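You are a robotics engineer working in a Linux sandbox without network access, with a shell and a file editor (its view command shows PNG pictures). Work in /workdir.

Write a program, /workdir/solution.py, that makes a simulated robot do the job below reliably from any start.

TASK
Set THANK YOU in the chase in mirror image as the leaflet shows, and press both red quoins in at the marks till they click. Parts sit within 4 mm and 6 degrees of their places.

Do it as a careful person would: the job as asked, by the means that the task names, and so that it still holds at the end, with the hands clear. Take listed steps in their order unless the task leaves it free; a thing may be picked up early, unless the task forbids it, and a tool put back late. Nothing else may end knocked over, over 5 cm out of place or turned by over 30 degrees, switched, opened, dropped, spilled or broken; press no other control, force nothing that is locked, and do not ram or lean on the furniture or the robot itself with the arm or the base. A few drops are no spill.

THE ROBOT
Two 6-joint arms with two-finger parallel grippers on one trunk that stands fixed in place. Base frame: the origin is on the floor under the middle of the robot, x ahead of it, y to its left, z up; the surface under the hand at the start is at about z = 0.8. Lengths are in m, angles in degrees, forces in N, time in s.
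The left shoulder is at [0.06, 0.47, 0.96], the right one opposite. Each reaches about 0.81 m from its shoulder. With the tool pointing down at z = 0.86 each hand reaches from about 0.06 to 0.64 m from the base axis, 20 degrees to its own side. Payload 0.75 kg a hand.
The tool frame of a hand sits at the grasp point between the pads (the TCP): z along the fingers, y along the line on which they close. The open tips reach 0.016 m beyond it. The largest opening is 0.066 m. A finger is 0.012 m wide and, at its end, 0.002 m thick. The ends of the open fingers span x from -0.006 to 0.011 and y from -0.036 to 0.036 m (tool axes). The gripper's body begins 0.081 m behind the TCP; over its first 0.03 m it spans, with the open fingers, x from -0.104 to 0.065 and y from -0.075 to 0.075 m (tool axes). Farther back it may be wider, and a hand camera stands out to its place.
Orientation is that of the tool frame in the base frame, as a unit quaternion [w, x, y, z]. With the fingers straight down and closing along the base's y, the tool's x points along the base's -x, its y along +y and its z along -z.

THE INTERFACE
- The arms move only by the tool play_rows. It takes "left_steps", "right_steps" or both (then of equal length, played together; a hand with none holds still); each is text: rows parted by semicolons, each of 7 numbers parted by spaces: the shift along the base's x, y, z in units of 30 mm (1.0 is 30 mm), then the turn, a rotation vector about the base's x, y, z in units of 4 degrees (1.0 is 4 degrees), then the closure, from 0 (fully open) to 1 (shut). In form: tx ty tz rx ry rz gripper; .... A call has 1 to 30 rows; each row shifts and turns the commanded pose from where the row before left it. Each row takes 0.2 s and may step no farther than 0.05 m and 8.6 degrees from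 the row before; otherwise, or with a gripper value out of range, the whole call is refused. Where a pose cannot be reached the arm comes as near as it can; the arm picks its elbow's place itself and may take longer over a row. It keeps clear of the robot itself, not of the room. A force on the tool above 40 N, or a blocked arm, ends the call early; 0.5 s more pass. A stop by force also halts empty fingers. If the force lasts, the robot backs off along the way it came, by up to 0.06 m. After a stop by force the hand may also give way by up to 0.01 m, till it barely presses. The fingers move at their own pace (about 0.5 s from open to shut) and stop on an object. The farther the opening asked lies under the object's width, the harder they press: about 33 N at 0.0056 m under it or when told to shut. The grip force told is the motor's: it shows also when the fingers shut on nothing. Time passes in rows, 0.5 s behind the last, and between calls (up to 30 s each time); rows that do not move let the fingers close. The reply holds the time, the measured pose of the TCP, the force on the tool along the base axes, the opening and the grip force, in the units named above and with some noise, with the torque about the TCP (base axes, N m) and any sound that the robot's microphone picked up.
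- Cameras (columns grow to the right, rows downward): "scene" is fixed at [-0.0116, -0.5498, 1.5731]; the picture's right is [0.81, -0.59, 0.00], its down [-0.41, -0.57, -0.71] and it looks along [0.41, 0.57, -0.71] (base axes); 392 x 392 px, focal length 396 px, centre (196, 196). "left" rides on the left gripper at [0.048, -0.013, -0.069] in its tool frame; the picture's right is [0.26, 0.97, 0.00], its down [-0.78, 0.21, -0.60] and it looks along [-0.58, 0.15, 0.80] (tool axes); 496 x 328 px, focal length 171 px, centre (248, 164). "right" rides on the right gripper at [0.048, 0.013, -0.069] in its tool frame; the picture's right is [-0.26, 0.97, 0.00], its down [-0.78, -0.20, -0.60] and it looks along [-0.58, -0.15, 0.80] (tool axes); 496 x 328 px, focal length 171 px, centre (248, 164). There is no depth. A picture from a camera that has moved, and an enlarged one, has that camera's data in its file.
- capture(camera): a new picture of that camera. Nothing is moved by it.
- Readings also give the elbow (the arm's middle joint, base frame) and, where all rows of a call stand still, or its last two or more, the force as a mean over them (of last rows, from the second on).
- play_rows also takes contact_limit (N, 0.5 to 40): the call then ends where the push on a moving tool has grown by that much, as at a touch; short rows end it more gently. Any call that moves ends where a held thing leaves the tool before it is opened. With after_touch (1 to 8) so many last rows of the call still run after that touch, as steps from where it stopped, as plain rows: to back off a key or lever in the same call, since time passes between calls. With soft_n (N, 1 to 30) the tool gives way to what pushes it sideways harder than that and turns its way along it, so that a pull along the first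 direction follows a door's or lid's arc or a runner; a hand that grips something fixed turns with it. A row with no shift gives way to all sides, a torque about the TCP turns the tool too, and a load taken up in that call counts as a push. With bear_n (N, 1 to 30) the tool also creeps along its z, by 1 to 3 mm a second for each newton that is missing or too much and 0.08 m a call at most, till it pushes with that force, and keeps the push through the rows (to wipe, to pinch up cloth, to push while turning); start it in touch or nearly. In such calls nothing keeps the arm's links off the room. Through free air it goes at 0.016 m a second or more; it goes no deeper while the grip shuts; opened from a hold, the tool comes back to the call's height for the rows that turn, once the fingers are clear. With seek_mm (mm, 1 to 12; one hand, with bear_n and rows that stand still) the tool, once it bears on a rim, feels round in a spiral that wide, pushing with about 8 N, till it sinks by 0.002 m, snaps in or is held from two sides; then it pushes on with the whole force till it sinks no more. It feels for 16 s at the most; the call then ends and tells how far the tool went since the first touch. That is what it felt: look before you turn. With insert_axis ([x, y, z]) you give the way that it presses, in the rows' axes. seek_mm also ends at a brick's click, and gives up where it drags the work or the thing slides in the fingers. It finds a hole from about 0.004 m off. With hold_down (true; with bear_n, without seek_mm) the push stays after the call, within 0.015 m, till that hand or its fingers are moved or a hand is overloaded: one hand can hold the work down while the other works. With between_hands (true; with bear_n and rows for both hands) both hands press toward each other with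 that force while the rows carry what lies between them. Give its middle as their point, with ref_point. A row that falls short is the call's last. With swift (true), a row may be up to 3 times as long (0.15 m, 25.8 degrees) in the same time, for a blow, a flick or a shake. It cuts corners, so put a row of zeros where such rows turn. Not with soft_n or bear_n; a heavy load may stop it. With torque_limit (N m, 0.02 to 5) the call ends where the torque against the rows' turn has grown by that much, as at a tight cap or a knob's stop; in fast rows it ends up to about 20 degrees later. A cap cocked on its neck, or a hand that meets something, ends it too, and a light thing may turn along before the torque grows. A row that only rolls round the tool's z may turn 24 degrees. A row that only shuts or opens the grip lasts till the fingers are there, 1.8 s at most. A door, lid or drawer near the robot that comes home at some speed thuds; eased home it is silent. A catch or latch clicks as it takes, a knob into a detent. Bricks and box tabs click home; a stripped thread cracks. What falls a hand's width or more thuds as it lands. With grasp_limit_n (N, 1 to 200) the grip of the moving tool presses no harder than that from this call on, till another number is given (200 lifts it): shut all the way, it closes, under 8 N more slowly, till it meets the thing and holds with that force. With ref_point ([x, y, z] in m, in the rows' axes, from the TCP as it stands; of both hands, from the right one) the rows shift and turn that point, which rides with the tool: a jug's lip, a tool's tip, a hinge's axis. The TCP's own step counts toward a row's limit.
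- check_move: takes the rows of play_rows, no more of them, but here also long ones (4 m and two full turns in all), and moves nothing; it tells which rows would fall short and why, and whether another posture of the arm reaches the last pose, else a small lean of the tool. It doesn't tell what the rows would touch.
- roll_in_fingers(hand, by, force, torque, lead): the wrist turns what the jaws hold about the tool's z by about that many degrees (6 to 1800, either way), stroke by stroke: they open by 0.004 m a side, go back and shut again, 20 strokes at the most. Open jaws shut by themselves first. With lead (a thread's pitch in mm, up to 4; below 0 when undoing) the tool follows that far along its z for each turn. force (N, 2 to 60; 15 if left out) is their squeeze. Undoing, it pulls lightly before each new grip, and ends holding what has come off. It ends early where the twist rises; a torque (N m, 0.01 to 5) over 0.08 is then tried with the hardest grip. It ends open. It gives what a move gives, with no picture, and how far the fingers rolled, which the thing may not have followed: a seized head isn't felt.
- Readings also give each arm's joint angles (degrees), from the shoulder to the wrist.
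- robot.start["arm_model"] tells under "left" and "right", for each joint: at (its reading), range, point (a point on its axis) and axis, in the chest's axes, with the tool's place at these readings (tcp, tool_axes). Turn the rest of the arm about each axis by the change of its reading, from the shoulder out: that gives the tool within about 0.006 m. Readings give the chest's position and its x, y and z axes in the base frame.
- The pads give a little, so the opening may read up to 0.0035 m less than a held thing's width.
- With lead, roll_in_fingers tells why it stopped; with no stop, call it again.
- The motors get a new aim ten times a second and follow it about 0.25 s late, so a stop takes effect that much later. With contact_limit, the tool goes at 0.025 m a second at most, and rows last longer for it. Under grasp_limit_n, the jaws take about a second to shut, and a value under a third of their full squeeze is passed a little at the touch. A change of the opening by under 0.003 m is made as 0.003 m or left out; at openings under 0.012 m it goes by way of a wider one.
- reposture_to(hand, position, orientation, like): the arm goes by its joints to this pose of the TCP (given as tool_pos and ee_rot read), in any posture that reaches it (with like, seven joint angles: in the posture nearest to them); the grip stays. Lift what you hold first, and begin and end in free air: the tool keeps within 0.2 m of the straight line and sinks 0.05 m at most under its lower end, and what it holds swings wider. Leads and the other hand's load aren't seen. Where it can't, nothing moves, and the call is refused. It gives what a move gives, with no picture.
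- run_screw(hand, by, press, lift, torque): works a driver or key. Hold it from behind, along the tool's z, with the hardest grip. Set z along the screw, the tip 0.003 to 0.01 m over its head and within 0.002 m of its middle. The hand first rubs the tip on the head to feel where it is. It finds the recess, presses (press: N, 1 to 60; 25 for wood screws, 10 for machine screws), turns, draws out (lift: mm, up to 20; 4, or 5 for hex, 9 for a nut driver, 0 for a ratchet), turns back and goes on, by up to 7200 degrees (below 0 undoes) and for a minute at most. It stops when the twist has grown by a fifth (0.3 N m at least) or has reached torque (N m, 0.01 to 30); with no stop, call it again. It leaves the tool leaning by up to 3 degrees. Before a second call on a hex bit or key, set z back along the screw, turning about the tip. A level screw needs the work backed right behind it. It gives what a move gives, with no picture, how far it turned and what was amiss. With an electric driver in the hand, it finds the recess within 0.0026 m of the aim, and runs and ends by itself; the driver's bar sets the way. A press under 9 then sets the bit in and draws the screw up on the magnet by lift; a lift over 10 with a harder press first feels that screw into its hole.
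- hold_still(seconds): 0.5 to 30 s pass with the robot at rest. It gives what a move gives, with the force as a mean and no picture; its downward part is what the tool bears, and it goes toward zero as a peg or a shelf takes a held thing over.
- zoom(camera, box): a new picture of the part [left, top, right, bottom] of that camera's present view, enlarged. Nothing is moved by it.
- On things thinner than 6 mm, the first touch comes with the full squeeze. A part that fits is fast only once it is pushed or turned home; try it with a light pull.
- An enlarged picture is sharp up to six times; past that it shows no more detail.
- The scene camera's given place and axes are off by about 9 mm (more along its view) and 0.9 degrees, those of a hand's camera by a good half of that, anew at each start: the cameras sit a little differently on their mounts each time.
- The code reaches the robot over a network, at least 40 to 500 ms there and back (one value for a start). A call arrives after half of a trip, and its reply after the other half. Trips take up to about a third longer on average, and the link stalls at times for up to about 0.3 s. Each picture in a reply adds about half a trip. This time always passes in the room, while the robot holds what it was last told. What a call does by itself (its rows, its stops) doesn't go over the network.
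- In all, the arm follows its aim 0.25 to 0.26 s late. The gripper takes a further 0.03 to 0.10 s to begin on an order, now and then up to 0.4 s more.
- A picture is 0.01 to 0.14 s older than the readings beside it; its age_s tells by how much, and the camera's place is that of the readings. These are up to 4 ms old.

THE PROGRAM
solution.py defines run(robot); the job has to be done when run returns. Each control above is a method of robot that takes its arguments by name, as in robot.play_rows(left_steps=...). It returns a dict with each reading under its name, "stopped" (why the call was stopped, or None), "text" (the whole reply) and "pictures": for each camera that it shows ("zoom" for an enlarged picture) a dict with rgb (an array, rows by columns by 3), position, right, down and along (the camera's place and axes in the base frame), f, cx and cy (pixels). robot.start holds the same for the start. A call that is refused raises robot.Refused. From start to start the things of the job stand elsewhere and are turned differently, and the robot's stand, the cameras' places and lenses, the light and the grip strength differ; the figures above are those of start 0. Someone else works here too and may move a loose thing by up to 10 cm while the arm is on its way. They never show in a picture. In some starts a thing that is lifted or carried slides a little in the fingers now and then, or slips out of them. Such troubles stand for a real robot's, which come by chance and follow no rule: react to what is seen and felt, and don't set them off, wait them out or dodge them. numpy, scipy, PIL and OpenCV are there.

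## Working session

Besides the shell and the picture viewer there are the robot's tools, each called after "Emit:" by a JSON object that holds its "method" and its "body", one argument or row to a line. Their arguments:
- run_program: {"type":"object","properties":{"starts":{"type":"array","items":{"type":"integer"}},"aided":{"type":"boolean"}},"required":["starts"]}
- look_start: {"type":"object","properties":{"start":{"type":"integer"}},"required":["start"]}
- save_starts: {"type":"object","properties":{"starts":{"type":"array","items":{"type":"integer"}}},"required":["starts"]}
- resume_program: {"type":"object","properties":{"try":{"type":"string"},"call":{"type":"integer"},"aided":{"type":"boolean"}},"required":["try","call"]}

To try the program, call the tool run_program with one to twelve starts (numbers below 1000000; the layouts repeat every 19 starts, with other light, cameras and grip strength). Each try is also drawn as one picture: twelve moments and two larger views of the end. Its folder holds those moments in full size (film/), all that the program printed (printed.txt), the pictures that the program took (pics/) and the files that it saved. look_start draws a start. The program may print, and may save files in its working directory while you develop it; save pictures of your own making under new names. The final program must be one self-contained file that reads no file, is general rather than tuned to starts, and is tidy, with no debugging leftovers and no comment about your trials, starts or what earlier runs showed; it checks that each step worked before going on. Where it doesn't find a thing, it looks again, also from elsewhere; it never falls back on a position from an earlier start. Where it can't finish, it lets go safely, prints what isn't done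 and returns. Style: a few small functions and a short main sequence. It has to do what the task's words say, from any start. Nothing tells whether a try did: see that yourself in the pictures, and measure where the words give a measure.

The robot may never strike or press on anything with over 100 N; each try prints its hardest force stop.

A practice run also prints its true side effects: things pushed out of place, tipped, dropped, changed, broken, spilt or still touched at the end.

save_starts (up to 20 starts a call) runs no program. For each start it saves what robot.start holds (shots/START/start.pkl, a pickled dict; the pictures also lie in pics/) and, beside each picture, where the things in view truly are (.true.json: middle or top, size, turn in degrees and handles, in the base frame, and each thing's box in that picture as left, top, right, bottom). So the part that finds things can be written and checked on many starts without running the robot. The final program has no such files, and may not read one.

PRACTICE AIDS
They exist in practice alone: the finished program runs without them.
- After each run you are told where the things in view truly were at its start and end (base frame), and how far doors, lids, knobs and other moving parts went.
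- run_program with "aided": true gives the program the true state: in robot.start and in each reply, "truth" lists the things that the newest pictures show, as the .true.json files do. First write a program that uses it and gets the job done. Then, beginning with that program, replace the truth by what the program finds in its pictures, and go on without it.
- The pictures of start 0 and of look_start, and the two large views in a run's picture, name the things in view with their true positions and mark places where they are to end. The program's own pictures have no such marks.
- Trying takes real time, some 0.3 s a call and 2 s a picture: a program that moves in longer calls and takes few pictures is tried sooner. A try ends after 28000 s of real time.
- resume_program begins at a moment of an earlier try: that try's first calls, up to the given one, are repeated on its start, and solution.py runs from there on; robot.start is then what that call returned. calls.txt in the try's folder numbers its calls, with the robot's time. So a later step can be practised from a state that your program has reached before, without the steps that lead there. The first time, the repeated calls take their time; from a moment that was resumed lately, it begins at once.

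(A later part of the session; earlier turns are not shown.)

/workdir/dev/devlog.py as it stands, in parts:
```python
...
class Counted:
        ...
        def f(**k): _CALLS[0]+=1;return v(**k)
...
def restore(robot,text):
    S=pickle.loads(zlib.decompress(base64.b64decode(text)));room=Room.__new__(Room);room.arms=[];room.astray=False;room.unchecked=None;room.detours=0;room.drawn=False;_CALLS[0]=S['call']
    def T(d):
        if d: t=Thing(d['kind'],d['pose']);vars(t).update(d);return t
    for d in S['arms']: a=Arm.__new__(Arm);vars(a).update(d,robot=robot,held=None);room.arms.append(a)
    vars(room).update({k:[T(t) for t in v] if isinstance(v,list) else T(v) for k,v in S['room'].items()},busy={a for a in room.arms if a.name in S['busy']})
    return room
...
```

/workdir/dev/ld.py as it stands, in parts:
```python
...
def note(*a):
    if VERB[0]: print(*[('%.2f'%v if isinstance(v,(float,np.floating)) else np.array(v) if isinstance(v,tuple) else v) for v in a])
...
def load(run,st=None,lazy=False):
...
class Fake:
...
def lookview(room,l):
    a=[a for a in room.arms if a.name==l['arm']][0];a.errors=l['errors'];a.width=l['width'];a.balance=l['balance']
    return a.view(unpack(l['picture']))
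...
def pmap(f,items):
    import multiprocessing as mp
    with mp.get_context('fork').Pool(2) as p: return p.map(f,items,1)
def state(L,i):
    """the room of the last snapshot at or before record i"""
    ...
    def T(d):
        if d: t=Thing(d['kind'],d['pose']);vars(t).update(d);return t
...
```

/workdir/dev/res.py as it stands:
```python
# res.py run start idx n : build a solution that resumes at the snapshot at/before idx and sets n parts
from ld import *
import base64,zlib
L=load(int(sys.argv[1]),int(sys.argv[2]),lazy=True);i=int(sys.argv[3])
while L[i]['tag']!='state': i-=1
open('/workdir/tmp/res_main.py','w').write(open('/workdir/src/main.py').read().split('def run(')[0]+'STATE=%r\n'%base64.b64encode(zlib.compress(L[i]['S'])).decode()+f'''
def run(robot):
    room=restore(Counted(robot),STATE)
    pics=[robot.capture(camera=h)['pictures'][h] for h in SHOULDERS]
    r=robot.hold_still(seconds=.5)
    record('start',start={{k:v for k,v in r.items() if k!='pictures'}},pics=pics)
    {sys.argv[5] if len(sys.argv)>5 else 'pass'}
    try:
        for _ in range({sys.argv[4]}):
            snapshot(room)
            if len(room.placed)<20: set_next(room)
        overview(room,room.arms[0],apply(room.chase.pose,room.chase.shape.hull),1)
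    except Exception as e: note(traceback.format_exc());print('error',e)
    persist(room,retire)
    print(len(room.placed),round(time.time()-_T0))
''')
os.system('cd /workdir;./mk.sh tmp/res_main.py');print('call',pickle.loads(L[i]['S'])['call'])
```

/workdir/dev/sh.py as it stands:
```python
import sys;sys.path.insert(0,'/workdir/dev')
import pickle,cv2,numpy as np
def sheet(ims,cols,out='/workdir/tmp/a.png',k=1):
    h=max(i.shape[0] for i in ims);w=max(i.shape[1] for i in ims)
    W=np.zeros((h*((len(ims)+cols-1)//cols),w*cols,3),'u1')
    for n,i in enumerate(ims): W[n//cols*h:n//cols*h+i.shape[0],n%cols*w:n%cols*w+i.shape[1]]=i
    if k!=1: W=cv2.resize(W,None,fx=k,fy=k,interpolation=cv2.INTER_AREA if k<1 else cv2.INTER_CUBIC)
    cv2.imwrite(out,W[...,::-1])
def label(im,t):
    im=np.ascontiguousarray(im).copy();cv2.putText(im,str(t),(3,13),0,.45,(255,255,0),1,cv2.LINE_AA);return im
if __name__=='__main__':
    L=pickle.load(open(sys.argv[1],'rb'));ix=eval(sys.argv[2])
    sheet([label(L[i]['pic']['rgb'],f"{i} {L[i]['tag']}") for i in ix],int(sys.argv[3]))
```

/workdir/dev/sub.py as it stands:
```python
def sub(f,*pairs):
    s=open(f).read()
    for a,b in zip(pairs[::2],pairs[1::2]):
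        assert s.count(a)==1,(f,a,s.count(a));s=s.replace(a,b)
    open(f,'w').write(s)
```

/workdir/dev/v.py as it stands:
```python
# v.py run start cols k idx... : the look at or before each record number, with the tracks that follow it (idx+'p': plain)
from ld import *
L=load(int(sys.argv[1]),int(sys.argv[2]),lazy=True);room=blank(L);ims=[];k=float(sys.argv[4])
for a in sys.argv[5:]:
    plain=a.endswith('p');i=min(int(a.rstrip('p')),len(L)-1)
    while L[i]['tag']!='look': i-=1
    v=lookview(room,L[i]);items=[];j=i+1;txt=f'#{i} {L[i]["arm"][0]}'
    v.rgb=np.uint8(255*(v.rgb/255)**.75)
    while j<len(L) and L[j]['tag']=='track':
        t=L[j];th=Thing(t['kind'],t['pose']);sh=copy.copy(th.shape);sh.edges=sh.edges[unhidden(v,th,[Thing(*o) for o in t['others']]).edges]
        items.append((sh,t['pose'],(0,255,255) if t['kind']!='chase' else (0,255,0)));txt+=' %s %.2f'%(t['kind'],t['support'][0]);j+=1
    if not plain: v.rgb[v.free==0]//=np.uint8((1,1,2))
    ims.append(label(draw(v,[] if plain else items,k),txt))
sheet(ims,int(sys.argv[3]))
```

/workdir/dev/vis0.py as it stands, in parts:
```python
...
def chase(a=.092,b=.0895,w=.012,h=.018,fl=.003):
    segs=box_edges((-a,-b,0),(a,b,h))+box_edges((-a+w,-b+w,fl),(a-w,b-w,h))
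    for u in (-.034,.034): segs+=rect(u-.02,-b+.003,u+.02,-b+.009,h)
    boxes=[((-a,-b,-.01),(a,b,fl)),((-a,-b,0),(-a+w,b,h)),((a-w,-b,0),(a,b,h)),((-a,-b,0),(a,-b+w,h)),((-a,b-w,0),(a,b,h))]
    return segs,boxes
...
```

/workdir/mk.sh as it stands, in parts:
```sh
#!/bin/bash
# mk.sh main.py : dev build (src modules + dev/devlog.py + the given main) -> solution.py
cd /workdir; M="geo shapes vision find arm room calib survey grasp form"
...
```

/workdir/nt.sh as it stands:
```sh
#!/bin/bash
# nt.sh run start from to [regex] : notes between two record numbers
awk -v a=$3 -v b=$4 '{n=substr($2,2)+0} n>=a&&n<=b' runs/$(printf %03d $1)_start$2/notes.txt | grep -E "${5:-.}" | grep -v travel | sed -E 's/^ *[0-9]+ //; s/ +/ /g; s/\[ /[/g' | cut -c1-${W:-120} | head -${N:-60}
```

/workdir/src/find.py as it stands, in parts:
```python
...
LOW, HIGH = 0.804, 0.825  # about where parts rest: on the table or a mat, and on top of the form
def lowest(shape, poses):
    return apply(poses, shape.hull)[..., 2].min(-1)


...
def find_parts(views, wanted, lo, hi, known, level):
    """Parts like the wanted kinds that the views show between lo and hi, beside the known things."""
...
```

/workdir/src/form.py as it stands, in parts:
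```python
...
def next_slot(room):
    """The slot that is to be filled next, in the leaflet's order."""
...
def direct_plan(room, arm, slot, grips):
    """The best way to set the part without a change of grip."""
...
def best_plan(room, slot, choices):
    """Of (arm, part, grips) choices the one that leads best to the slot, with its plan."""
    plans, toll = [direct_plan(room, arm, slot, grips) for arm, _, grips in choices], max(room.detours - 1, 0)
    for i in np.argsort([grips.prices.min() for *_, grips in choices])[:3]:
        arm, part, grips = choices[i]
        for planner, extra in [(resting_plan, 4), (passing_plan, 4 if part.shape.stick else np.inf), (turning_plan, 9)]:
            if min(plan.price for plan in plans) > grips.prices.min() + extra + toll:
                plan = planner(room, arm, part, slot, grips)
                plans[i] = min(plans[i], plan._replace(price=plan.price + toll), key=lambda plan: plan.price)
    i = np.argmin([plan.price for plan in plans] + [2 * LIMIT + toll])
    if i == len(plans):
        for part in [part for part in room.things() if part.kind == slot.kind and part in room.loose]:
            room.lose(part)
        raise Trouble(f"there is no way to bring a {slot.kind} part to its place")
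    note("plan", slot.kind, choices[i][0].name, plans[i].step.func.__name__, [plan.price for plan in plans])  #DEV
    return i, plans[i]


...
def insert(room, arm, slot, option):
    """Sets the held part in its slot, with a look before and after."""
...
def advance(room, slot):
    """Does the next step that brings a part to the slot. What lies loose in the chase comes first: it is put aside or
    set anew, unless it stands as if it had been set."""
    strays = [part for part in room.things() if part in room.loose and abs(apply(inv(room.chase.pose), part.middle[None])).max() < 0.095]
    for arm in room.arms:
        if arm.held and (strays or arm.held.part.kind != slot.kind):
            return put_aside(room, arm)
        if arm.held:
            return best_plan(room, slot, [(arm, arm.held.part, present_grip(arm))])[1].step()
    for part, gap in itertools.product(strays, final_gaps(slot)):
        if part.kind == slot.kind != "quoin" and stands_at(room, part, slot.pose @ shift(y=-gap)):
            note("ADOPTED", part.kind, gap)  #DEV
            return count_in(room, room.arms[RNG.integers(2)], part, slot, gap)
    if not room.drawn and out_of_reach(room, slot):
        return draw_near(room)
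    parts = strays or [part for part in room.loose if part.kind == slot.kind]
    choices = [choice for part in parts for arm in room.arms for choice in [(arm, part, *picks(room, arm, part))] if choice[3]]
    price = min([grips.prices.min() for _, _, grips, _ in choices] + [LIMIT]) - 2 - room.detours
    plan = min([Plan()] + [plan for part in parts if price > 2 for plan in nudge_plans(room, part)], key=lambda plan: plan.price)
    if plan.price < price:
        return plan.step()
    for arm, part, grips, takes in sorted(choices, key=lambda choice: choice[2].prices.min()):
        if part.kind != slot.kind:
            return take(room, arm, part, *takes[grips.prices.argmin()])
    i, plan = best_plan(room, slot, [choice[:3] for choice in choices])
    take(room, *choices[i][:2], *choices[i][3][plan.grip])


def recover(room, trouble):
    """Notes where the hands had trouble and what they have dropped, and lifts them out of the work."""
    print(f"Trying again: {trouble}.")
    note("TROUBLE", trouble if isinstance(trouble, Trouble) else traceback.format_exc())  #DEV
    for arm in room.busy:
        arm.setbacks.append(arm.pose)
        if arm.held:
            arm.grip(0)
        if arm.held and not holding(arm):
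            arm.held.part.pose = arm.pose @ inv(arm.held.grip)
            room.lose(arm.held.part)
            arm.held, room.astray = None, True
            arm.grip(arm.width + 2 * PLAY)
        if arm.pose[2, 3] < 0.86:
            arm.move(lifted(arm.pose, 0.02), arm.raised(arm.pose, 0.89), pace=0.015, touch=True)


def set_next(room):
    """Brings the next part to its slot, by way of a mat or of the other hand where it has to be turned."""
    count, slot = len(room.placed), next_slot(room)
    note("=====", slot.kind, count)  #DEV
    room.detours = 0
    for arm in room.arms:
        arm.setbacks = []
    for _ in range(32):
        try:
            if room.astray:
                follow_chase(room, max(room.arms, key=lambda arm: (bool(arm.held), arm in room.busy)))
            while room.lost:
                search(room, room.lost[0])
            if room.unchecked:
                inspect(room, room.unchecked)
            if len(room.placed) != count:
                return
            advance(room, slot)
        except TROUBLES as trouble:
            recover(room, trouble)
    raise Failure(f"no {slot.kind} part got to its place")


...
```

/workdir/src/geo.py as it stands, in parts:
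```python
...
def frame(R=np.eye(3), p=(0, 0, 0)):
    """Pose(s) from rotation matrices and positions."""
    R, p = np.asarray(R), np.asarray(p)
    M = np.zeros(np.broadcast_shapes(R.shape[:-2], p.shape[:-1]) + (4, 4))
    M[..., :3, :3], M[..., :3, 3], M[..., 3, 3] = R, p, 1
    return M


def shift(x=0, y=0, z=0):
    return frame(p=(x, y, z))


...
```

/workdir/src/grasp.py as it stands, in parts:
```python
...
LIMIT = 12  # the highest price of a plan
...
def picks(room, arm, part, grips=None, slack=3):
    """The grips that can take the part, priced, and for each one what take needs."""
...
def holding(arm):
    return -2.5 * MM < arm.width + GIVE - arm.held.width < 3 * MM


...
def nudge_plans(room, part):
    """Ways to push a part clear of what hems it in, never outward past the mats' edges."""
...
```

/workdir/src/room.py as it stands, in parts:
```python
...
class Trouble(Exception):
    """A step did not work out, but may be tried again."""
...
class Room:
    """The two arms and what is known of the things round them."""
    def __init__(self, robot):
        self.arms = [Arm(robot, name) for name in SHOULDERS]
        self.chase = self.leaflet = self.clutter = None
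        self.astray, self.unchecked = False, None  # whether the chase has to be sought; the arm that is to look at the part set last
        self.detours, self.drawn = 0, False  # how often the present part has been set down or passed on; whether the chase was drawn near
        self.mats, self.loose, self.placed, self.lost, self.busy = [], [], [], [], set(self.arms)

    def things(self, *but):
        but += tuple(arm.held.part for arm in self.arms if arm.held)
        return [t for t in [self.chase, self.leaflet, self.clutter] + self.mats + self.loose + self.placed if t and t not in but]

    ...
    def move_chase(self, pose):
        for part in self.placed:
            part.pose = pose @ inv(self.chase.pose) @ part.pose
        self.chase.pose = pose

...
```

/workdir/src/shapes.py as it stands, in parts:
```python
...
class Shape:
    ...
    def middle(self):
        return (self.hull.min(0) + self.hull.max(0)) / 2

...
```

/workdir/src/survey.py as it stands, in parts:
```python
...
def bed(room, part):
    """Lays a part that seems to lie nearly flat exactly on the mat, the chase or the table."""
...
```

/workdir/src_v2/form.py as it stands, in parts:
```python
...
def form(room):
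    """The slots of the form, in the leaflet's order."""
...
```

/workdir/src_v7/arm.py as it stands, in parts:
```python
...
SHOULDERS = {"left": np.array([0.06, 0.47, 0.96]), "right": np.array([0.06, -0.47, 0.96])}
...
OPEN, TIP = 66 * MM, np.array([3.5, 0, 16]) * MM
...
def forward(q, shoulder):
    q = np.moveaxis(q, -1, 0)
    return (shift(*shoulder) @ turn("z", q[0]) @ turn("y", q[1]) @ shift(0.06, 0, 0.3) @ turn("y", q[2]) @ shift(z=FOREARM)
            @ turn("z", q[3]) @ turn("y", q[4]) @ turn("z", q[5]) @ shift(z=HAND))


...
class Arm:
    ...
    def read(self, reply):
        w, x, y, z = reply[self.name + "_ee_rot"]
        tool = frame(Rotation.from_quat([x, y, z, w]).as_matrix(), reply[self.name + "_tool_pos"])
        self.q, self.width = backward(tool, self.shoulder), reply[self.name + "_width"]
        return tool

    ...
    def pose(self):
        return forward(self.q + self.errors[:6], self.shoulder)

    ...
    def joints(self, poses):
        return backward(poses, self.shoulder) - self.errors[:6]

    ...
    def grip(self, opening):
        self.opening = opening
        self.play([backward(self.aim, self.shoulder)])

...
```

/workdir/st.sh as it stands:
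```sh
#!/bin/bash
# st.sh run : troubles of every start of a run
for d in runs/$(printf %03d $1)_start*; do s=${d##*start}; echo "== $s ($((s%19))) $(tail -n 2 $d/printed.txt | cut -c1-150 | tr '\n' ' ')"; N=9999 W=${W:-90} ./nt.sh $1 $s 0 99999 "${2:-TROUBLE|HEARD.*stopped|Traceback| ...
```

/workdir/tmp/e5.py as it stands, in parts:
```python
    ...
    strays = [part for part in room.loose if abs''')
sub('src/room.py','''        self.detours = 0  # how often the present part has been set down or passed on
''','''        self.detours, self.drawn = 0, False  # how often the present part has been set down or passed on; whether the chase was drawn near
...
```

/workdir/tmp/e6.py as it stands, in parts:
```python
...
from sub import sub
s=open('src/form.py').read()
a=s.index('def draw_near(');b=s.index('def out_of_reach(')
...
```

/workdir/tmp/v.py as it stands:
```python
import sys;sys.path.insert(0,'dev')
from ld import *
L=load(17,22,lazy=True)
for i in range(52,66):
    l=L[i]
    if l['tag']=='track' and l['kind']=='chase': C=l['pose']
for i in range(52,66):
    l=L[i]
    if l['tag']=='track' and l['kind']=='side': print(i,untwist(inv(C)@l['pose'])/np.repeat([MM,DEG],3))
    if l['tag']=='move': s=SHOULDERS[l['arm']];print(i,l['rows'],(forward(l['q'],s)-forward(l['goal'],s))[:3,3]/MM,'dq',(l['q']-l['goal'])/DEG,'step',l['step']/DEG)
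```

Emit:
{"method": "resume_program", "body": {
  "try": "046_start346",
  "call": 623
}}

```text
start 346: the program ran to its end; ended at 2097 s after 349 calls; force stops 0; side effects: none; picture: runs/047_start346/film.png
truly, at the start (base frame, m): printing chase middle [0.543, 0.021, 0.809], turned -179.0 degrees; letter t block middle [0.597, 0.395, 0.82], turned -151.0 degrees; letter h block middle [0.631, 0.299, 0.82], turned 60.0 degrees; letter a block middle [0.526, 0.268, 0.82], turned -163.0 degrees; letter n block middle [0.54, 0.416, 0.82], turned 157.0 degrees; letter k block middle [0.677, 0.21, 0.82], turned 97.0 degrees; heart block middle [0.481, 0.359, 0.82], turned -131.0 degrees; letter y block middle [0.696, 0.155, 0.816], turned 80.0 degrees; letter o block middle [0.471, 0.212, 0.818], turned -72.0 degrees; letter u block middle [0.453, 0.275, 0.813], turned 8.0 degrees; heart block middle [0.566, 0.478, 0.817], turned 9.0 degrees; long side stick middle [0.58, -0.13, 0.817], turned 0.0 degrees; long side stick middle [0.608, -0.329, 0.817], turned 179.0 degrees; diamond border middle [0.459, -0.219, 0.806], turned 86.0 degrees; diamond border middle [0.58, -0.41, 0.82], turned 0.0 degrees; pale spacer stick middle [0.58, -0.17, 0.817], turned 0.0 degrees
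truly, at the end (base frame, m): printing chase middle [0.548, 0.013, 0.809], turned -179.0 degrees; letter t block middle [0.496, -0.026, 0.82], turned -179.0 degrees; letter h block middle [0.522, -0.025, 0.82], turned 1.0 degrees; letter a block middle [0.549, -0.025, 0.82], turned -179.0 degrees; letter n block middle [0.577, -0.024, 0.82], turned -179.0 degrees; letter k block middle [0.603, -0.023, 0.82], turned -179.0 degrees; heart block middle [0.602, 0.021, 0.82], turned -179.0 degrees; letter y block middle [0.523, 0.019, 0.82], turned -179.0 degrees; letter o block middle [0.55, 0.019, 0.82], turned -179.0 degrees; letter u block middle [0.576, 0.02, 0.82], turned -179.0 degrees; heart block middle [0.496, 0.018, 0.82], turned -179.0 degrees; long side stick middle [0.622, 0.015, 0.817], turned 91.0 degrees; long side stick middle [0.475, 0.012, 0.817], turned -89.0 degrees; diamond border middle [0.548, 0.053, 0.82], turned -179.0 degrees; diamond border middle [0.55, -0.058, 0.82], turned 1.0 degrees; pale spacer stick middle [0.551, -0.047, 0.817], turned 1.0 degrees
Trying again: there is no way to bring a quoin part to its place.
Trying again: there is no way to bring a quoin part to its place.
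Trying again: there is no way to bring a quoin part to its place.
Trying again: there is no way to bring a quoin part to its place.
Trying again: there is no way to bring a quoin part to its place.
Trying again: there is no way to bring a quoin part to its place.
Trying again: there is no way to bring a quoin part to its place.
Trying again: there is no way to bring a quoin part to its place.
Trying again: there is no way to bring a quoin part to its place.
Trying again: there is no way to bring a quoin part to its place.
Trying again: there is no way to bring a quoin part to its place.
Trying again: there is no way to bring a quoin part to its place.
Trying again: there is no way to bring a quoin part to its place.
Trying again: there is no way to bring a quoin part to its place.
Trying again: there is no way to bring a quoin part to its place.
Trying again: there is no way to bring a quoin part to its place.
Trying again: there is no way to bring a quoin part to its place.
Trying again: there is no way to bring a quoin part to its place.
Trying again: there is no way to bring a quoin part to its place.
Trying again: there is no way to bring a quoin part to its place.
Trying again: there is no way to bring a quoin part to its place.
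Trying again: there is no way to bring a quoin part to its place.
Trying again: there is no way to bring a quoin part to its place.
Trying again: there is no way to bring a quoin part to its place.
Trying again: there is no way to bring a quoin part to its place.
Trying again: there is no way to bring a quoin part to its place.
Trying again: there is no way to bring a quoin part to its place.
Trying again: there is no way to bring a quoin part to its place.
Trying again: there is no way to bring a quoin part to its place.
Trying again: there is no way to bring a quoin part to its place.
Trying again: there is no way to bring a quoin part to its place.
Trying again: there is no way to bring a quoin part to its place.
error no quoin part got to its place
19 2013
```

```bash
cd /workdir && N=8 ./nt.sh 47 346 0 99999 'merits|TROUBLE|nudged|plan'; cd dev; cat > t_51.py <<'E'
from ld import *
L=load(46,346,lazy=True);room=state(L,916);room.move_chase(shift(0.5538,0.0072,.8)@frame(room.chase.pose[:3,:3]))
q=[p for p in room.loose if p.kind=='quoin'][0];room.loose.remove(q);last=q.middle[:2]
for a in room.arms: a.held=None
known=[t for t in room.things() if t.kind not in('mat','clutter')]
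views=[lookview(room,L[i]) for i in range(988,998) if L[i]['tag']=='look']
p=find_parts(views,['quoin'],last-.12,last+.12,known,LOW)[0];bed(room,p);room.loose.append(p);slot=next_slot(room);print(p.pose,lowest(p.shape,p.pose))
pickle.dump(p.pose,open('/workdir/tmp/q.pkl','wb'))
ch=[c for arm in room.arms for c in [(arm,p,*picks(room,arm,p))] if c[3]]
print([(c[0].name,len(c[3]),c[2].prices.min()) for c in ch])
for arm,_,g,_ in ch:
    print(sorted(set(zip((g.widths*1e3).round(),np.degrees(np.arctan2(g.poses[:,0,2],-g.poses[:,2,2])).round()))))
    print(arm.name,direct_plan(room,arm,slot,g).price,[f(room,arm,p,slot,g).price for f in (resting_plan,turning_plan)])
print([pl.price for pl in nudge_plans(room,p)])
E
python3 t_51.py | sed 's/np.float64//g' | cut -c1-400
```

```text
#19 merits ((quoin 63))
#19 merits ((quoin 63))
#19 merits ((quoin 63))
#19 merits ((quoin 63))
#19 TROUBLE there is no way to bring a quoin part to its place
#29 merits ((quoin 68))
#29 merits ((quoin 68))
#29 merits ((quoin 68))
[[-0.31  0.76 -0.57  0.65]
 [ 0.36  0.65  0.67  0.11]
 [ 0.88  0.00 -0.48  0.83]
 [ 0.00  0.00  0.00  1.00]] 0.8
[('left', 81, (0.40444843608739905))]
[((11.0), (-98.0)), ((11.0), (-90.0)), ((11.0), (-83.0)), ((11.0), (-82.0)), ((11.0), (-75.0)), ((11.0), (-68.0)), ((14.0), (-82.0)), ((14.0), (-75.0)), ((14.0), (-68.0)), ((15.0), (-90.0)), ((15.0), (-83.0)), ((15.0), (-75.0)), ((15.0), (-68.0))]
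left inf [inf, (inf)]
[(3.3543966915746983), (1.825514093802629)]
```

```bash
cd /workdir && python3 - <<'E'
import sys;sys.path.insert(0,'dev')
from sub import sub
sub('src/room.py','''        self.detours, self.drawn = 0, False  # how often the present part has been set down or passed on; whether the chase was drawn near
''','''        self.detours, self.stuck = 0, False  # how often the present part has been set down or passed on; whether no way was found for it
        self.drawn = False  # whether the chase has been drawn near
''')
sub('src/form.py','''    if i == len(plans):
        for part in''','''    room.stuck = i == len(plans)
    if room.stuck:
        for part in''',
'''    price = min([grips.prices.min() for _, _, grips, _ in choices] + [LIMIT]) - 2 - room.detours
''','''    price = min([grips.prices.min() for _, _, grips, _ in choices if not room.stuck] + [LIMIT]) - 2 - room.detours
''','''    if plan.price < price:
        return plan.step()''','''    if plan.price < price:
        room.stuck = False
        return plan.step()''',
'''    room.detours = 0
''','''    room.detours, room.stuck = 0, False
''')
sub('dev/devlog.py','room.detours=0;','room.detours=0;room.stuck=False;')
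E
cd dev; python3 res.py 46 346 916 1 'for a in room.arms: a.aim=a.read(r);a.moves=0;a.opening=a.width;a.setbacks=[]
    room.busy=set(room.arms);room.lose([p for p in room.loose if p.kind=="quoin"][0]);room.drawn=True;room.astray=True'
```

```text
call 614
```

Emit:
{"method": "resume_program", "body": {
  "try": "046_start346",
  "call": 623
}}

```text
start 346: the program ran to its end; ended at 2176 s after 366 calls; force stops 0; side effects: none; picture: runs/048_start346/film.png
truly, at the start (base frame, m): printing chase middle [0.543, 0.021, 0.809], turned -179.0 degrees; letter t block middle [0.597, 0.395, 0.82], turned -151.0 degrees; letter h block middle [0.631, 0.299, 0.82], turned 60.0 degrees; letter a block middle [0.526, 0.268, 0.82], turned -163.0 degrees; letter n block middle [0.54, 0.416, 0.82], turned 157.0 degrees; letter k block middle [0.677, 0.21, 0.82], turned 97.0 degrees; heart block middle [0.481, 0.359, 0.82], turned -131.0 degrees; letter y block middle [0.696, 0.155, 0.816], turned 80.0 degrees; letter o block middle [0.471, 0.212, 0.818], turned -72.0 degrees; letter u block middle [0.453, 0.275, 0.813], turned 8.0 degrees; heart block middle [0.566, 0.478, 0.817], turned 9.0 degrees; long side stick middle [0.58, -0.13, 0.817], turned 0.0 degrees; long side stick middle [0.608, -0.329, 0.817], turned 179.0 degrees; diamond border middle [0.459, -0.219, 0.806], turned 86.0 degrees; diamond border middle [0.58, -0.41, 0.82], turned 0.0 degrees; pale spacer stick middle [0.58, -0.17, 0.817], turned 0.0 degrees
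truly, at the end (base frame, m): printing chase middle [0.548, 0.013, 0.809], turned -179.0 degrees; letter t block middle [0.496, -0.026, 0.82], turned -179.0 degrees; letter h block middle [0.522, -0.025, 0.82], turned 1.0 degrees; letter a block middle [0.549, -0.025, 0.82], turned -179.0 degrees; letter n block middle [0.577, -0.024, 0.82], turned -179.0 degrees; letter k block middle [0.603, -0.023, 0.82], turned -179.0 degrees; heart block middle [0.602, 0.021, 0.82], turned -179.0 degrees; letter y block middle [0.523, 0.019, 0.82], turned -179.0 degrees; letter o block middle [0.55, 0.019, 0.82], turned -179.0 degrees; letter u block middle [0.576, 0.02, 0.82], turned -179.0 degrees; heart block middle [0.496, 0.018, 0.82], turned -179.0 degrees; long side stick middle [0.622, 0.015, 0.817], turned 91.0 degrees; long side stick middle [0.475, 0.012, 0.817], turned -89.0 degrees; diamond border middle [0.548, 0.053, 0.82], turned -179.0 degrees; diamond border middle [0.55, -0.058, 0.82], turned 1.0 degrees; pale spacer stick middle [0.551, -0.047, 0.817], turned 1.0 degrees
Trying again: there is no way to bring a quoin part to its place.
Trying again: the quoin part is not where it was.
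Trying again: there is no way to bring a quoin part to its place.
Trying again: there is no way to bring a quoin part to its place.
Trying again: there is no way to bring a quoin part to its place.
Trying again: there is no way to bring a quoin part to its place.
Trying again: there is no way to bring a quoin part to its place.
Trying again: there is no way to bring a quoin part to its place.
Trying again: there is no way to bring a quoin part to its place.
Trying again: there is no way to bring a quoin part to its place.
Trying again: there is no way to bring a quoin part to its place.
Trying again: there is no way to bring a quoin part to its place.
Trying again: there is no way to bring a quoin part to its place.
Trying again: there is no way to bring a quoin part to its place.
Trying again: there is no way to bring a quoin part to its place.
Trying again: there is no way to bring a quoin part to its place.
Trying again: there is no way to bring a quoin part to its place.
Trying again: there is no way to bring a quoin part to its place.
Trying again: there is no way to bring a quoin part to its place.
Trying again: there is no way to bring a quoin part to its place.
Trying again: there is no way to bring a quoin part to its place.
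Trying again: there is no way to bring a quoin part to its place.
Trying again: there is no way to bring a quoin part to its place.
Trying again: there is no way to bring a quoin part to its place.
Trying again: there is no way to bring a quoin part to its place.
Trying again: there is no way to bring a quoin part to its place.
Trying again: there is no way to bring a quoin part to its place.
Trying again: there is no way to bring a quoin part to its place.
Trying again: there is no way to bring a quoin part to its place.
Trying again: there is no way to bring a quoin part to its place.
error no quoin part got to its place
19 695
```

```bash
cd /workdir && N=60 ./nt.sh 48 346 0 99999 'merits|TROUBLE|nudged|plan|track quoin' | uniq -f1 | head -36; cd dev; python3 - <<'E'
from ld import *
L=load(48,346,lazy=True)
print([(i,l['pose'][:3,3].round(3).tolist(),l['pose'][2,:3].round(2).tolist()) for i,l in enumerate(L) if l['tag']=='track' and l['kind']=='quoin' and l['pose'][1,3]>.1][:6], len(L))
E
```

```text
#19 merits ((quoin 69))
#19 TROUBLE there is no way to bring a quoin part to its place
#29 merits ((quoin 68))
#32 track quoin [0. 0. 0. -0. -0. -0.] 0.021 gain [0.] 
#33 TROUBLE the quoin part is not where it was
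#43 merits ((quoin 51))
#43 TROUBLE there is no way to bring a quoin part to its place
#53 merits ((quoin 54))
#56 track quoin [-1.5 0.5 0.3 1.7 -1.6 2.3] 0.404 gain [2.] 
#58 nudged quoin [0.0224 -0.0255 0. ]
#74 merits ((quoin 59))
#74 TROUBLE there is no way to bring a quoin part to its place
#84 merits ((quoin 72))
#87 track quoin [0.9 -0.2 0.6 -0.7 1.2 1.3] 0.477 gain [1.] 
#89 nudged quoin [0.0217 -0.0261 0. ]
#105 merits ((quoin 77))
#105 TROUBLE there is no way to bring a quoin part to its place
#115 merits ((quoin 84))
#115 TROUBLE there is no way to bring a quoin part to its place
#125 merits ((quoin 61))
#125 TROUBLE there is no way to bring a quoin part to its place
#135 merits ((quoin 81))
#135 TROUBLE there is no way to bring a quoin part to its place
#145 merits ((quoin 89))
#145 TROUBLE there is no way to bring a quoin part to its place
#155 merits ((quoin 94))
[(32, [0.649, 0.112, 0.829], [-0.88, 0.0, -0.48]), (56, [0.649, 0.112, 0.83], [-0.89, 0.02, -0.45])] 356
```

```bash
cd /workdir && python3 - <<'E'
import sys;sys.path.insert(0,'dev')
from sub import sub
sub('src/form.py',' in choices if not room.stuck] + [LIMIT])',' in choices] + [LIMIT])',
'''        room.stuck = False
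        return plan.step()''','''        return plan.step()''',
'''        if arm.held and (strays or arm.held.part.kind != slot.kind):
''','''        if arm.held and (strays or room.stuck or arm.held.part.kind != slot.kind):
            room.stuck = False
''','''        if part.kind != slot.kind:
            return take''','''        if part.kind != slot.kind or room.stuck:
            return take''',
'''set anew, unless it stands as if it had been set."""''','''set anew, unless it stands as if it had been set. A part for which there was no way is moved elsewhere."""''')
E
cd dev; python3 res.py 46 346 916 1 'for a in room.arms: a.aim=a.read(r);a.moves=0;a.opening=a.width;a.setbacks=[]
    room.busy=set(room.arms);room.lose([p for p in room.loose if p.kind=="quoin"][0]);room.drawn=True;room.astray=True'; cd ..; sed -i 's/for _ in range(32):/for _ in range(14):/' solution.py
```

```text
call 614
```

Emit:
{"method": "resume_program", "body": {
  "try": "046_start346",
  "call": 623
}}

```text
start 346: the program ran to its end; ended at 1657 s after 101 calls; force stops 0; side effects: none; picture: runs/049_start346/film.png
truly, at the start (base frame, m): printing chase middle [0.543, 0.021, 0.809], turned -179.0 degrees; letter t block middle [0.597, 0.395, 0.82], turned -151.0 degrees; letter h block middle [0.631, 0.299, 0.82], turned 60.0 degrees; letter a block middle [0.526, 0.268, 0.82], turned -163.0 degrees; letter n block middle [0.54, 0.416, 0.82], turned 157.0 degrees; letter k block middle [0.677, 0.21, 0.82], turned 97.0 degrees; heart block middle [0.481, 0.359, 0.82], turned -131.0 degrees; letter y block middle [0.696, 0.155, 0.816], turned 80.0 degrees; letter o block middle [0.471, 0.212, 0.818], turned -72.0 degrees; letter u block middle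 [0.453, 0.275, 0.813], turned 8.0 degrees; heart block middle [0.566, 0.478, 0.817], turned 9.0 degrees; long side stick middle [0.58, -0.13, 0.817], turned 0.0 degrees; long side stick middle [0.608, -0.329, 0.817], turned 179.0 degrees; diamond border middle [0.459, -0.219, 0.806], turned 86.0 degrees; diamond border middle [0.58, -0.41, 0.82], turned 0.0 degrees; pale spacer stick middle [0.58, -0.17, 0.817], turned 0.0 degrees
truly, at the end (base frame, m): printing chase middle [0.548, 0.013, 0.809], turned -179.0 degrees; letter t block middle [0.497, -0.026, 0.82], turned -179.0 degrees; letter h block middle [0.522, -0.025, 0.82], turned 1.0 degrees; letter a block middle [0.549, -0.025, 0.82], turned -179.0 degrees; letter n block middle [0.577, -0.024, 0.82], turned -179.0 degrees; letter k block middle [0.603, -0.024, 0.82], turned -179.0 degrees; heart block middle [0.602, 0.02, 0.82], turned -179.0 degrees; letter y block middle [0.523, 0.019, 0.82], turned -179.0 degrees; letter o block middle [0.55, 0.019, 0.82], turned -179.0 degrees; letter u block middle [0.576, 0.02, 0.82], turned -179.0 degrees; heart block middle [0.496, 0.018, 0.82], turned -179.0 degrees; long side stick middle [0.622, 0.015, 0.817], turned 91.0 degrees; long side stick middle [0.475, 0.011, 0.817], turned -89.0 degrees; diamond border middle [0.548, 0.053, 0.82], turned -179.0 degrees; diamond border middle [0.55, -0.058, 0.82], turned 1.0 degrees; pale spacer stick middle [0.551, -0.047, 0.817], turned 1.0 degrees
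Trying again: there is no way to bring a quoin part to its place.
Trying again: the quoin part is not where it was.
20 213
```

```bash
cd /workdir && N=60 ./nt.sh 49 346 0 99999 'merits|TROUBLE|nudged|plan|clasp|bear' | uniq -f1 | head -36; cd dev; python3 v.py 49 346 2 0.9 $(python3 - <<'E'
from ld import *
L=load(49,346,lazy=True);T=[i for i,l in enumerate(L) if l['tag']=='track' and l['kind']=='quoin' and l['pose'][1,3]>.1]
print(T[0],T[3],T[4],str(len(L))+'p')
E
)
```

```text
#19 merits ((quoin 67))
#19 TROUBLE there is no way to bring a quoin part to its place
#29 merits ((quoin 70))
#34 clasp quoin 12.400 [2.3 0.3 -2.1 0.1 0.1 0.2]
#47 TROUBLE the quoin part is not where it was
#57 merits ((quoin 89))
#57 plan quoin left set_down (12.716)
#62 clasp quoin 16.900 [0.1 -0.1 -0.4 0.3 0. 0.3]
#66 plan quoin left set_down (11.161)
#75 plan quoin left set_down (6.616)
#80 clasp quoin 30.600 [-0.2 0.2 -0.6 0.3 0.1 -0.2]
#84 plan quoin left set_down (5.569)
#93 plan quoin left insert (1.681)
#98 clasp quoin 12.700 [-1. -0.8 -0.3 0.1 -0.1 0.2]
#102 plan quoin left insert (1.279)
#117 bear 35 True [-0.6853 1.0475 -1.0306]
```

View /workdir/tmp/a.png

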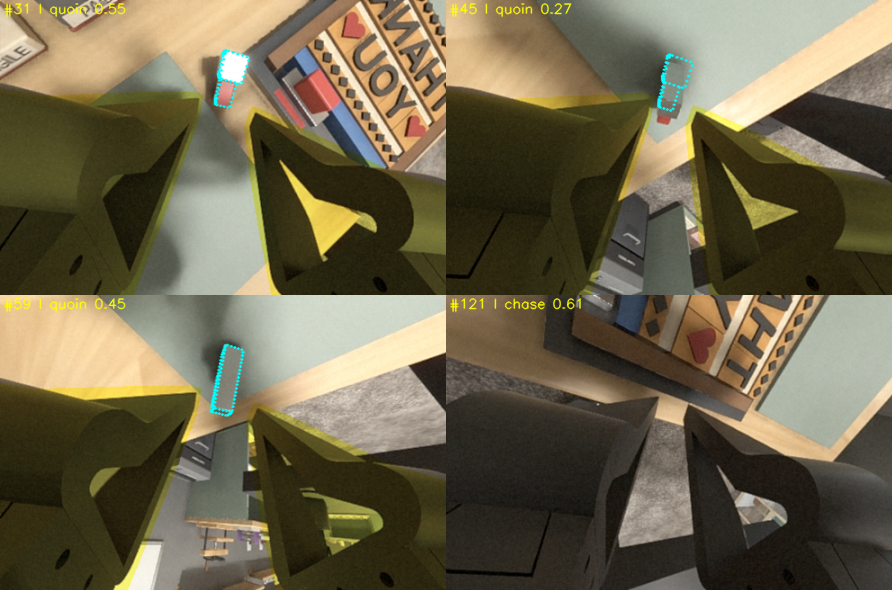

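```bash
cd /workdir && ./st.sh 46 2>/dev/null | cut -c1-300 | grep -A2 -E "^== (343|348|349)"; n=$(grep -m1 "did not go in" runs/046_start343/notes.txt | sed -E 's/.*#([0-9]+).*/\1/'); N=70 W=125 ./nt.sh 46 343 $((n-30)) $((n+190)) 'TROUBLE|clasp|=====|plan|nudged|ADOPT|inserted|overhang|HEARD|placed|slid|track border.*JUMP'; grep -h overhang runs/046_*/notes.txt
```

```text
== 343 (1) The form is set and both quoins have clicked. 20 1859 

border 2: #193  border did not go in; #210  border did not go in;
--
== 348 (6) The form is set and both quoins have clicked. 20 1468 

quoin 18: #746 (left hand): the held thing left the tool; the commanded pose; #747  left arm was stopped on its way;
== 349 (7) The form is set and both quoins have clicked. 20 1353 

border 2: #173 (right hand): the held thing left the tool; the commanded pos; #174  right arm was stopped;
#167 placed side [-0. -4.8 0.3 0.8 0. -1.6] 0.633 
#168 ===== border 2
#168 plan border right insert (3.014 inf)
#173 clasp border 13.000 [-0.5 1. 2. -0.1 -0.1 0.1]
#177 plan border right insert (2.525)
#184 track border [-0.2 1.7 1.5 0.2 0. 0.5] 0.561 gain [43. -38. 8. 32. -46.] JUMP1
#192 inserted border (0.000 0.026 20) rise 0.584 17.747 [-0.9 6. 10.9 0.3 7.4 -1.2]
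#193 TROUBLE the border part did not go in
#193 plan border right insert (3.396)
#209 inserted border (0.000 0.042 20) rise 0.709 16.987 [0.2 4.7 11. 0.3 7.4 -0.1]
#210 TROUBLE the border part did not go in
#220 placed side [-0.5 5.2 -0. -0. -0.2 1.3] 0.702 
#220 plan border right set_down (4.527)
#230 plan border right insert (7.058 2.711 inf)
#235 clasp border 13.000 [0.5 -0.8 -0.2 0. 0.2 -0. ]
#239 plan border right insert (2.425)
#246 track border [-1.7 2.3 3.8 0.6 0.8 -0.3] 0.484 gain [47. -55. -12. 26. -33.] JUMP1
#254 inserted border (0.000 0.026 10) rise 0.246 0.553 [-0.4 2.7 3. 0.8 0. -0.1]
#265 placed border [0. 0.6 0.5 0.6 0.3 0.3] 0.634 
#266 ===== spacer 3
#266 plan spacer right insert (2.731 2.548 2.031)
#271 clasp spacer 10.500 [-1.5 -0. 0.8 0.1 -0.1 -0. ]
#275 plan spacer right insert (1.520)
#290 inserted spacer (3.142 0.057 0) rise -1.063 1.000 [-0. 0.2 3. -0.3 0.9 -0.7]
#301 placed spacer [-1.3 0.2 0.4 0.5 -0. -0.8] 0.713 
#302 ===== T 4
#302 plan T left insert (1.443)
#308 clasp T 34.100 [0.2 0.8 -2.1 -0.1 0.2 -0.1]
#312 plan T left insert (1.168)
#322 inserted T (0.000 0.071 10) rise 0.511 0.776 [0. 4. 3. -0.1 -0.4 0.3]
#327 placed T [0.2 1.4 -0.1 -0.1 0.1 0.3] 0.588 
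#328 ===== H 5
#328 plan H left insert (1.187)
#333 clasp H 34.100 [1.2 0.7 2. 0.1 0.1 0.1]
#337 plan H left insert (1.083)
#347 inserted H (0.000 0.071 10) rise 0.658 0.828 [-0.2 2.9 3.3 0.2 -0.1 0.2]
#352 placed H [-0.4 1.3 0. -0.2 0.2 -0.3] 0.586 
#353 ===== A 6
#353 plan A left insert (1.076 inf)
#358 clasp A 34.500 [1.7 -0.2 0.3 0.1 -0. 0.1]
#362 plan A left insert (0.739)
#372 inserted A (0.000 0.071 0) rise 1.624 2.025 [0.2 2.8 4.8 0.1 -0.7 0.1]
#377 placed A [-0.3 1.6 -0.1 -0. -0. 0.9] 0.527 
#378 ===== N 7
#378 plan N left insert (0.847)
#383 clasp N 34.100 [-0.1 0.6 -0.2 0.1 -0.1 -0.3]
 1299 #795 overhang 0.533
  394 #243 overhang 0.120
```

```bash
cd /workdir; head -12 dev/t_slip.py | cut -c1-200; grep -c "left the tool" runs/0{2[5-9],3,4}*/notes.txt 2>/dev/null | grep -v ":0" | sed 's#runs/##;s#/notes.txt##' | tr '\n' ' '
```

```text
from ld import *
import re
def one(p):
    N=open(p+'/notes.txt').read().split('\n');out=[];ho=[]
    if not any('left the tool' in n or 'hand_over' in n for n in N): return [],[]
    L=load(p,lazy=True);c=[l for l in L if l['tag']=='cal']
    if not c: return [],[]
    ch=c[0]['chase'];last='';cl=0
    for n in N:
        if ' plan ' in n: last=' '.join(n.split()[3:6])
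        if ' clasp ' in n:
            cl=int(n.split()[1][1:]);m=[l for l in L[:cl] if l['tag']=='move'][-1];P=forward(m['q'],SHOULDERS[m['arm']])[:3,3];cz=P[2]
028_start133:2 029_start145:2 030_start147:1 031_start175:1 032_start189:1 032_start196:1 032_start206:1 034_start229:1 034_start235:1 035_start226:2 035_start249:1 038_start261:2 044_start322:2 044_start329:2 046_start346:2 046_start348:1 046_start349:2 
```

```bash
cd /workdir/dev && cat > t_52.py <<'E'
from ld import *
import re
def one(p):
    N=open(p+'/notes.txt').read().split('\n');L=load(p,lazy=True);room=state(L,len(L)-1);M=inv(room.mats[1].pose);iv=[];a=None
    for n in N:
        if not n.strip() or '#' not in n or not n.split()[1].startswith('#'): continue
        i=int(n.split()[1][1:])
        if ' clasp ' in n and a is None: a=i
        elif a is not None and (' inserted ' in n or 'TROUBLE' in n or (' plan ' in n and len(n.split('(')[-1].split())>1)): iv.append((a,i));a=None
    last={};X=[];Z=[]
    for i,l in enumerate(L):
        if l['tag']!='move': continue
        q0=last.get(l['arm']);last[l['arm']]=l['q']
        if q0 is None or not any(a<=i<b for a,b in iv) or not L[i].get('rows'): continue
        P=forward(np.linspace(q0,l['q'],l['rows']),SHOULDERS[l['arm']])@TIPH
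        if P[-1,2]>1.0: continue
        X+=list((P@M.T)[:,0]);Z+=list(P[:,2])
    X=np.array(X);Z=np.array(Z)
    return p[-12:],len(X),'min x %.0f'%(X.min()*1e3),[int((X<t).sum()) for t in(-.09,-.11,-.13)],'z>.88: %d'%(Z>.88).sum()
TIPH=np.r_[TIP,1]
for r in pmap(one,sorted(glob.glob('/workdir/runs/04[46]_start*'))): print(*r)
E
python3 t_52.py
```

```text
044_start322 1287 min x -217 [54, 8, 4] z>.88: 187
044_start324 1132 min x -244 [257, 129, 74] z>.88: 123
044_start327 1796 min x -340 [309, 236, 140] z>.88: 363
044_start329 1565 min x -217 [73, 56, 45] z>.88: 295
044_start331 1691 min x -312 [145, 101, 84] z>.88: 316
044_start335 544 min x -274 [96, 75, 66] z>.88: 166
046_start343 1337 min x -282 [150, 106, 85] z>.88: 154
046_start346 1564 min x -341 [329, 239, 146] z>.88: 357
046_start348 1412 min x -211 [73, 46, 35] z>.88: 293
046_start349 1380 min x -256 [119, 101, 82] z>.88: 190
046_start350 1551 min x -215 [165, 90, 51] z>.88: 263
046_start360 1130 min x -148 [39, 3, 1] z>.88: 175
```

```bash
cd /workdir/dev && python3 - <<'E'
s=open('t_52.py').read()
s=s.replace("if ' clasp ' in n and a is None: a=i","if ' clasp ' in n:\n            if a is not None: iv.append((a,i))\n            a=i")
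s=s.replace("not any(a<=i<b for a,b in iv)","not any(a<=i<b and [m for m in L[:a] if m['tag']=='move'][-1]['arm']==l['arm'] for a,b in iv)")
s=s.replace("X+=list((P@M.T)[:,0]);Z+=list(P[:,2])","x=(P@M.T)[:,0];X+=list(x);Z+=list(P[:,2]);W+=[(i,l['arm'][0],int(x.min()*1e3))]*int(x.min()<-.125)").replace("X=[];Z=[]","X=[];Z=[];W=[]").replace("(Z>.88).sum()","(Z>.88).sum(),W[:8]")
open('t_52.py','w').write(s)
E
python3 t_52.py
```

```text
044_start322 1138 min x -106 [32, 0, 0] z>.88: 38 []
044_start324 1009 min x -131 [168, 48, 1] z>.88: 0 [(832, 'l', -130)]
044_start327 1567 min x -134 [150, 95, 12] z>.88: 134 [(536, 'r', -126), (548, 'l', -125), (687, 'l', -133), (691, 'l', -132), (1039, 'r', -131), (1043, 'r', -130)]
044_start329 1375 min x -83 [0, 0, 0] z>.88: 105 []
044_start331 1491 min x -131 [28, 5, 4] z>.88: 116 [(882, 'r', -131)]
044_start335 420 min x -100 [15, 0, 0] z>.88: 42 []
046_start343 1186 min x -112 [47, 11, 0] z>.88: 3 []
046_start346 1321 min x -133 [161, 80, 14] z>.88: 114 [(511, 'l', -133), (515, 'l', -133), (524, 'l', -127), (705, 'r', -129), (709, 'r', -128)]
046_start348 1232 min x -97 [7, 0, 0] z>.88: 113 []
046_start349 1211 min x -124 [16, 8, 0] z>.88: 21 []
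046_start350 1420 min x -130 [81, 29, 1] z>.88: 132 [(673, 'r', -130), (677, 'r', -129)]
046_start360 990 min x -106 [28, 0, 0] z>.88: 35 []
```

```bash
cd /workdir && python3 - <<'E'
import sys;sys.path.insert(0,'dev')
from sub import sub
sub('src/form.py','''        if arm.held and not holding(arm):
''','''        if arm.held and not holding(arm):
            print(f"The {arm.held.part.kind} part has slipped from the fingers.")
''')
E
cat > dev/inject3.py <<'E'
_travel=Room.travel;_R=np.random.default_rng(int(time.time()*1000)%99991);_DROPS=[0]
def _inj(self,arm,goal,alone=True):
    k=arm.held and arm.held.part.kind
    if arm.held and alone and _R.random()<(.4 if k=='quoin' else .16) and _DROPS[0]<(7 if k=='quoin' else 5):
        s=_R.uniform(0,1);_DROPS[0]+=1
        mid=forward((1-s)*arm.q+s*arm.joints(goal)+arm.errors[:6],arm.shoulder);mid[2,3]=max(mid[2,3],.865)
        _travel(self,arm,mid)
        arm.grip(min(arm.width+0.012,OPEN));note('TROUBLE the INJECT',k,(inv(self.chase.pose)@arm.pose)[:3,3].round(2));raise Trouble('drop')
    _travel(self,arm,goal,alone)
Room.travel=_inj
_print=print
def print(*a):
    if not str(a[0]).startswith(('Trying','The ')) or 'form is set' in str(a[0]): _print(*a)
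E
cp -r src src_v8; ./mk.sh dev/inject3.py src/main.py
```

```text
(no output)
```

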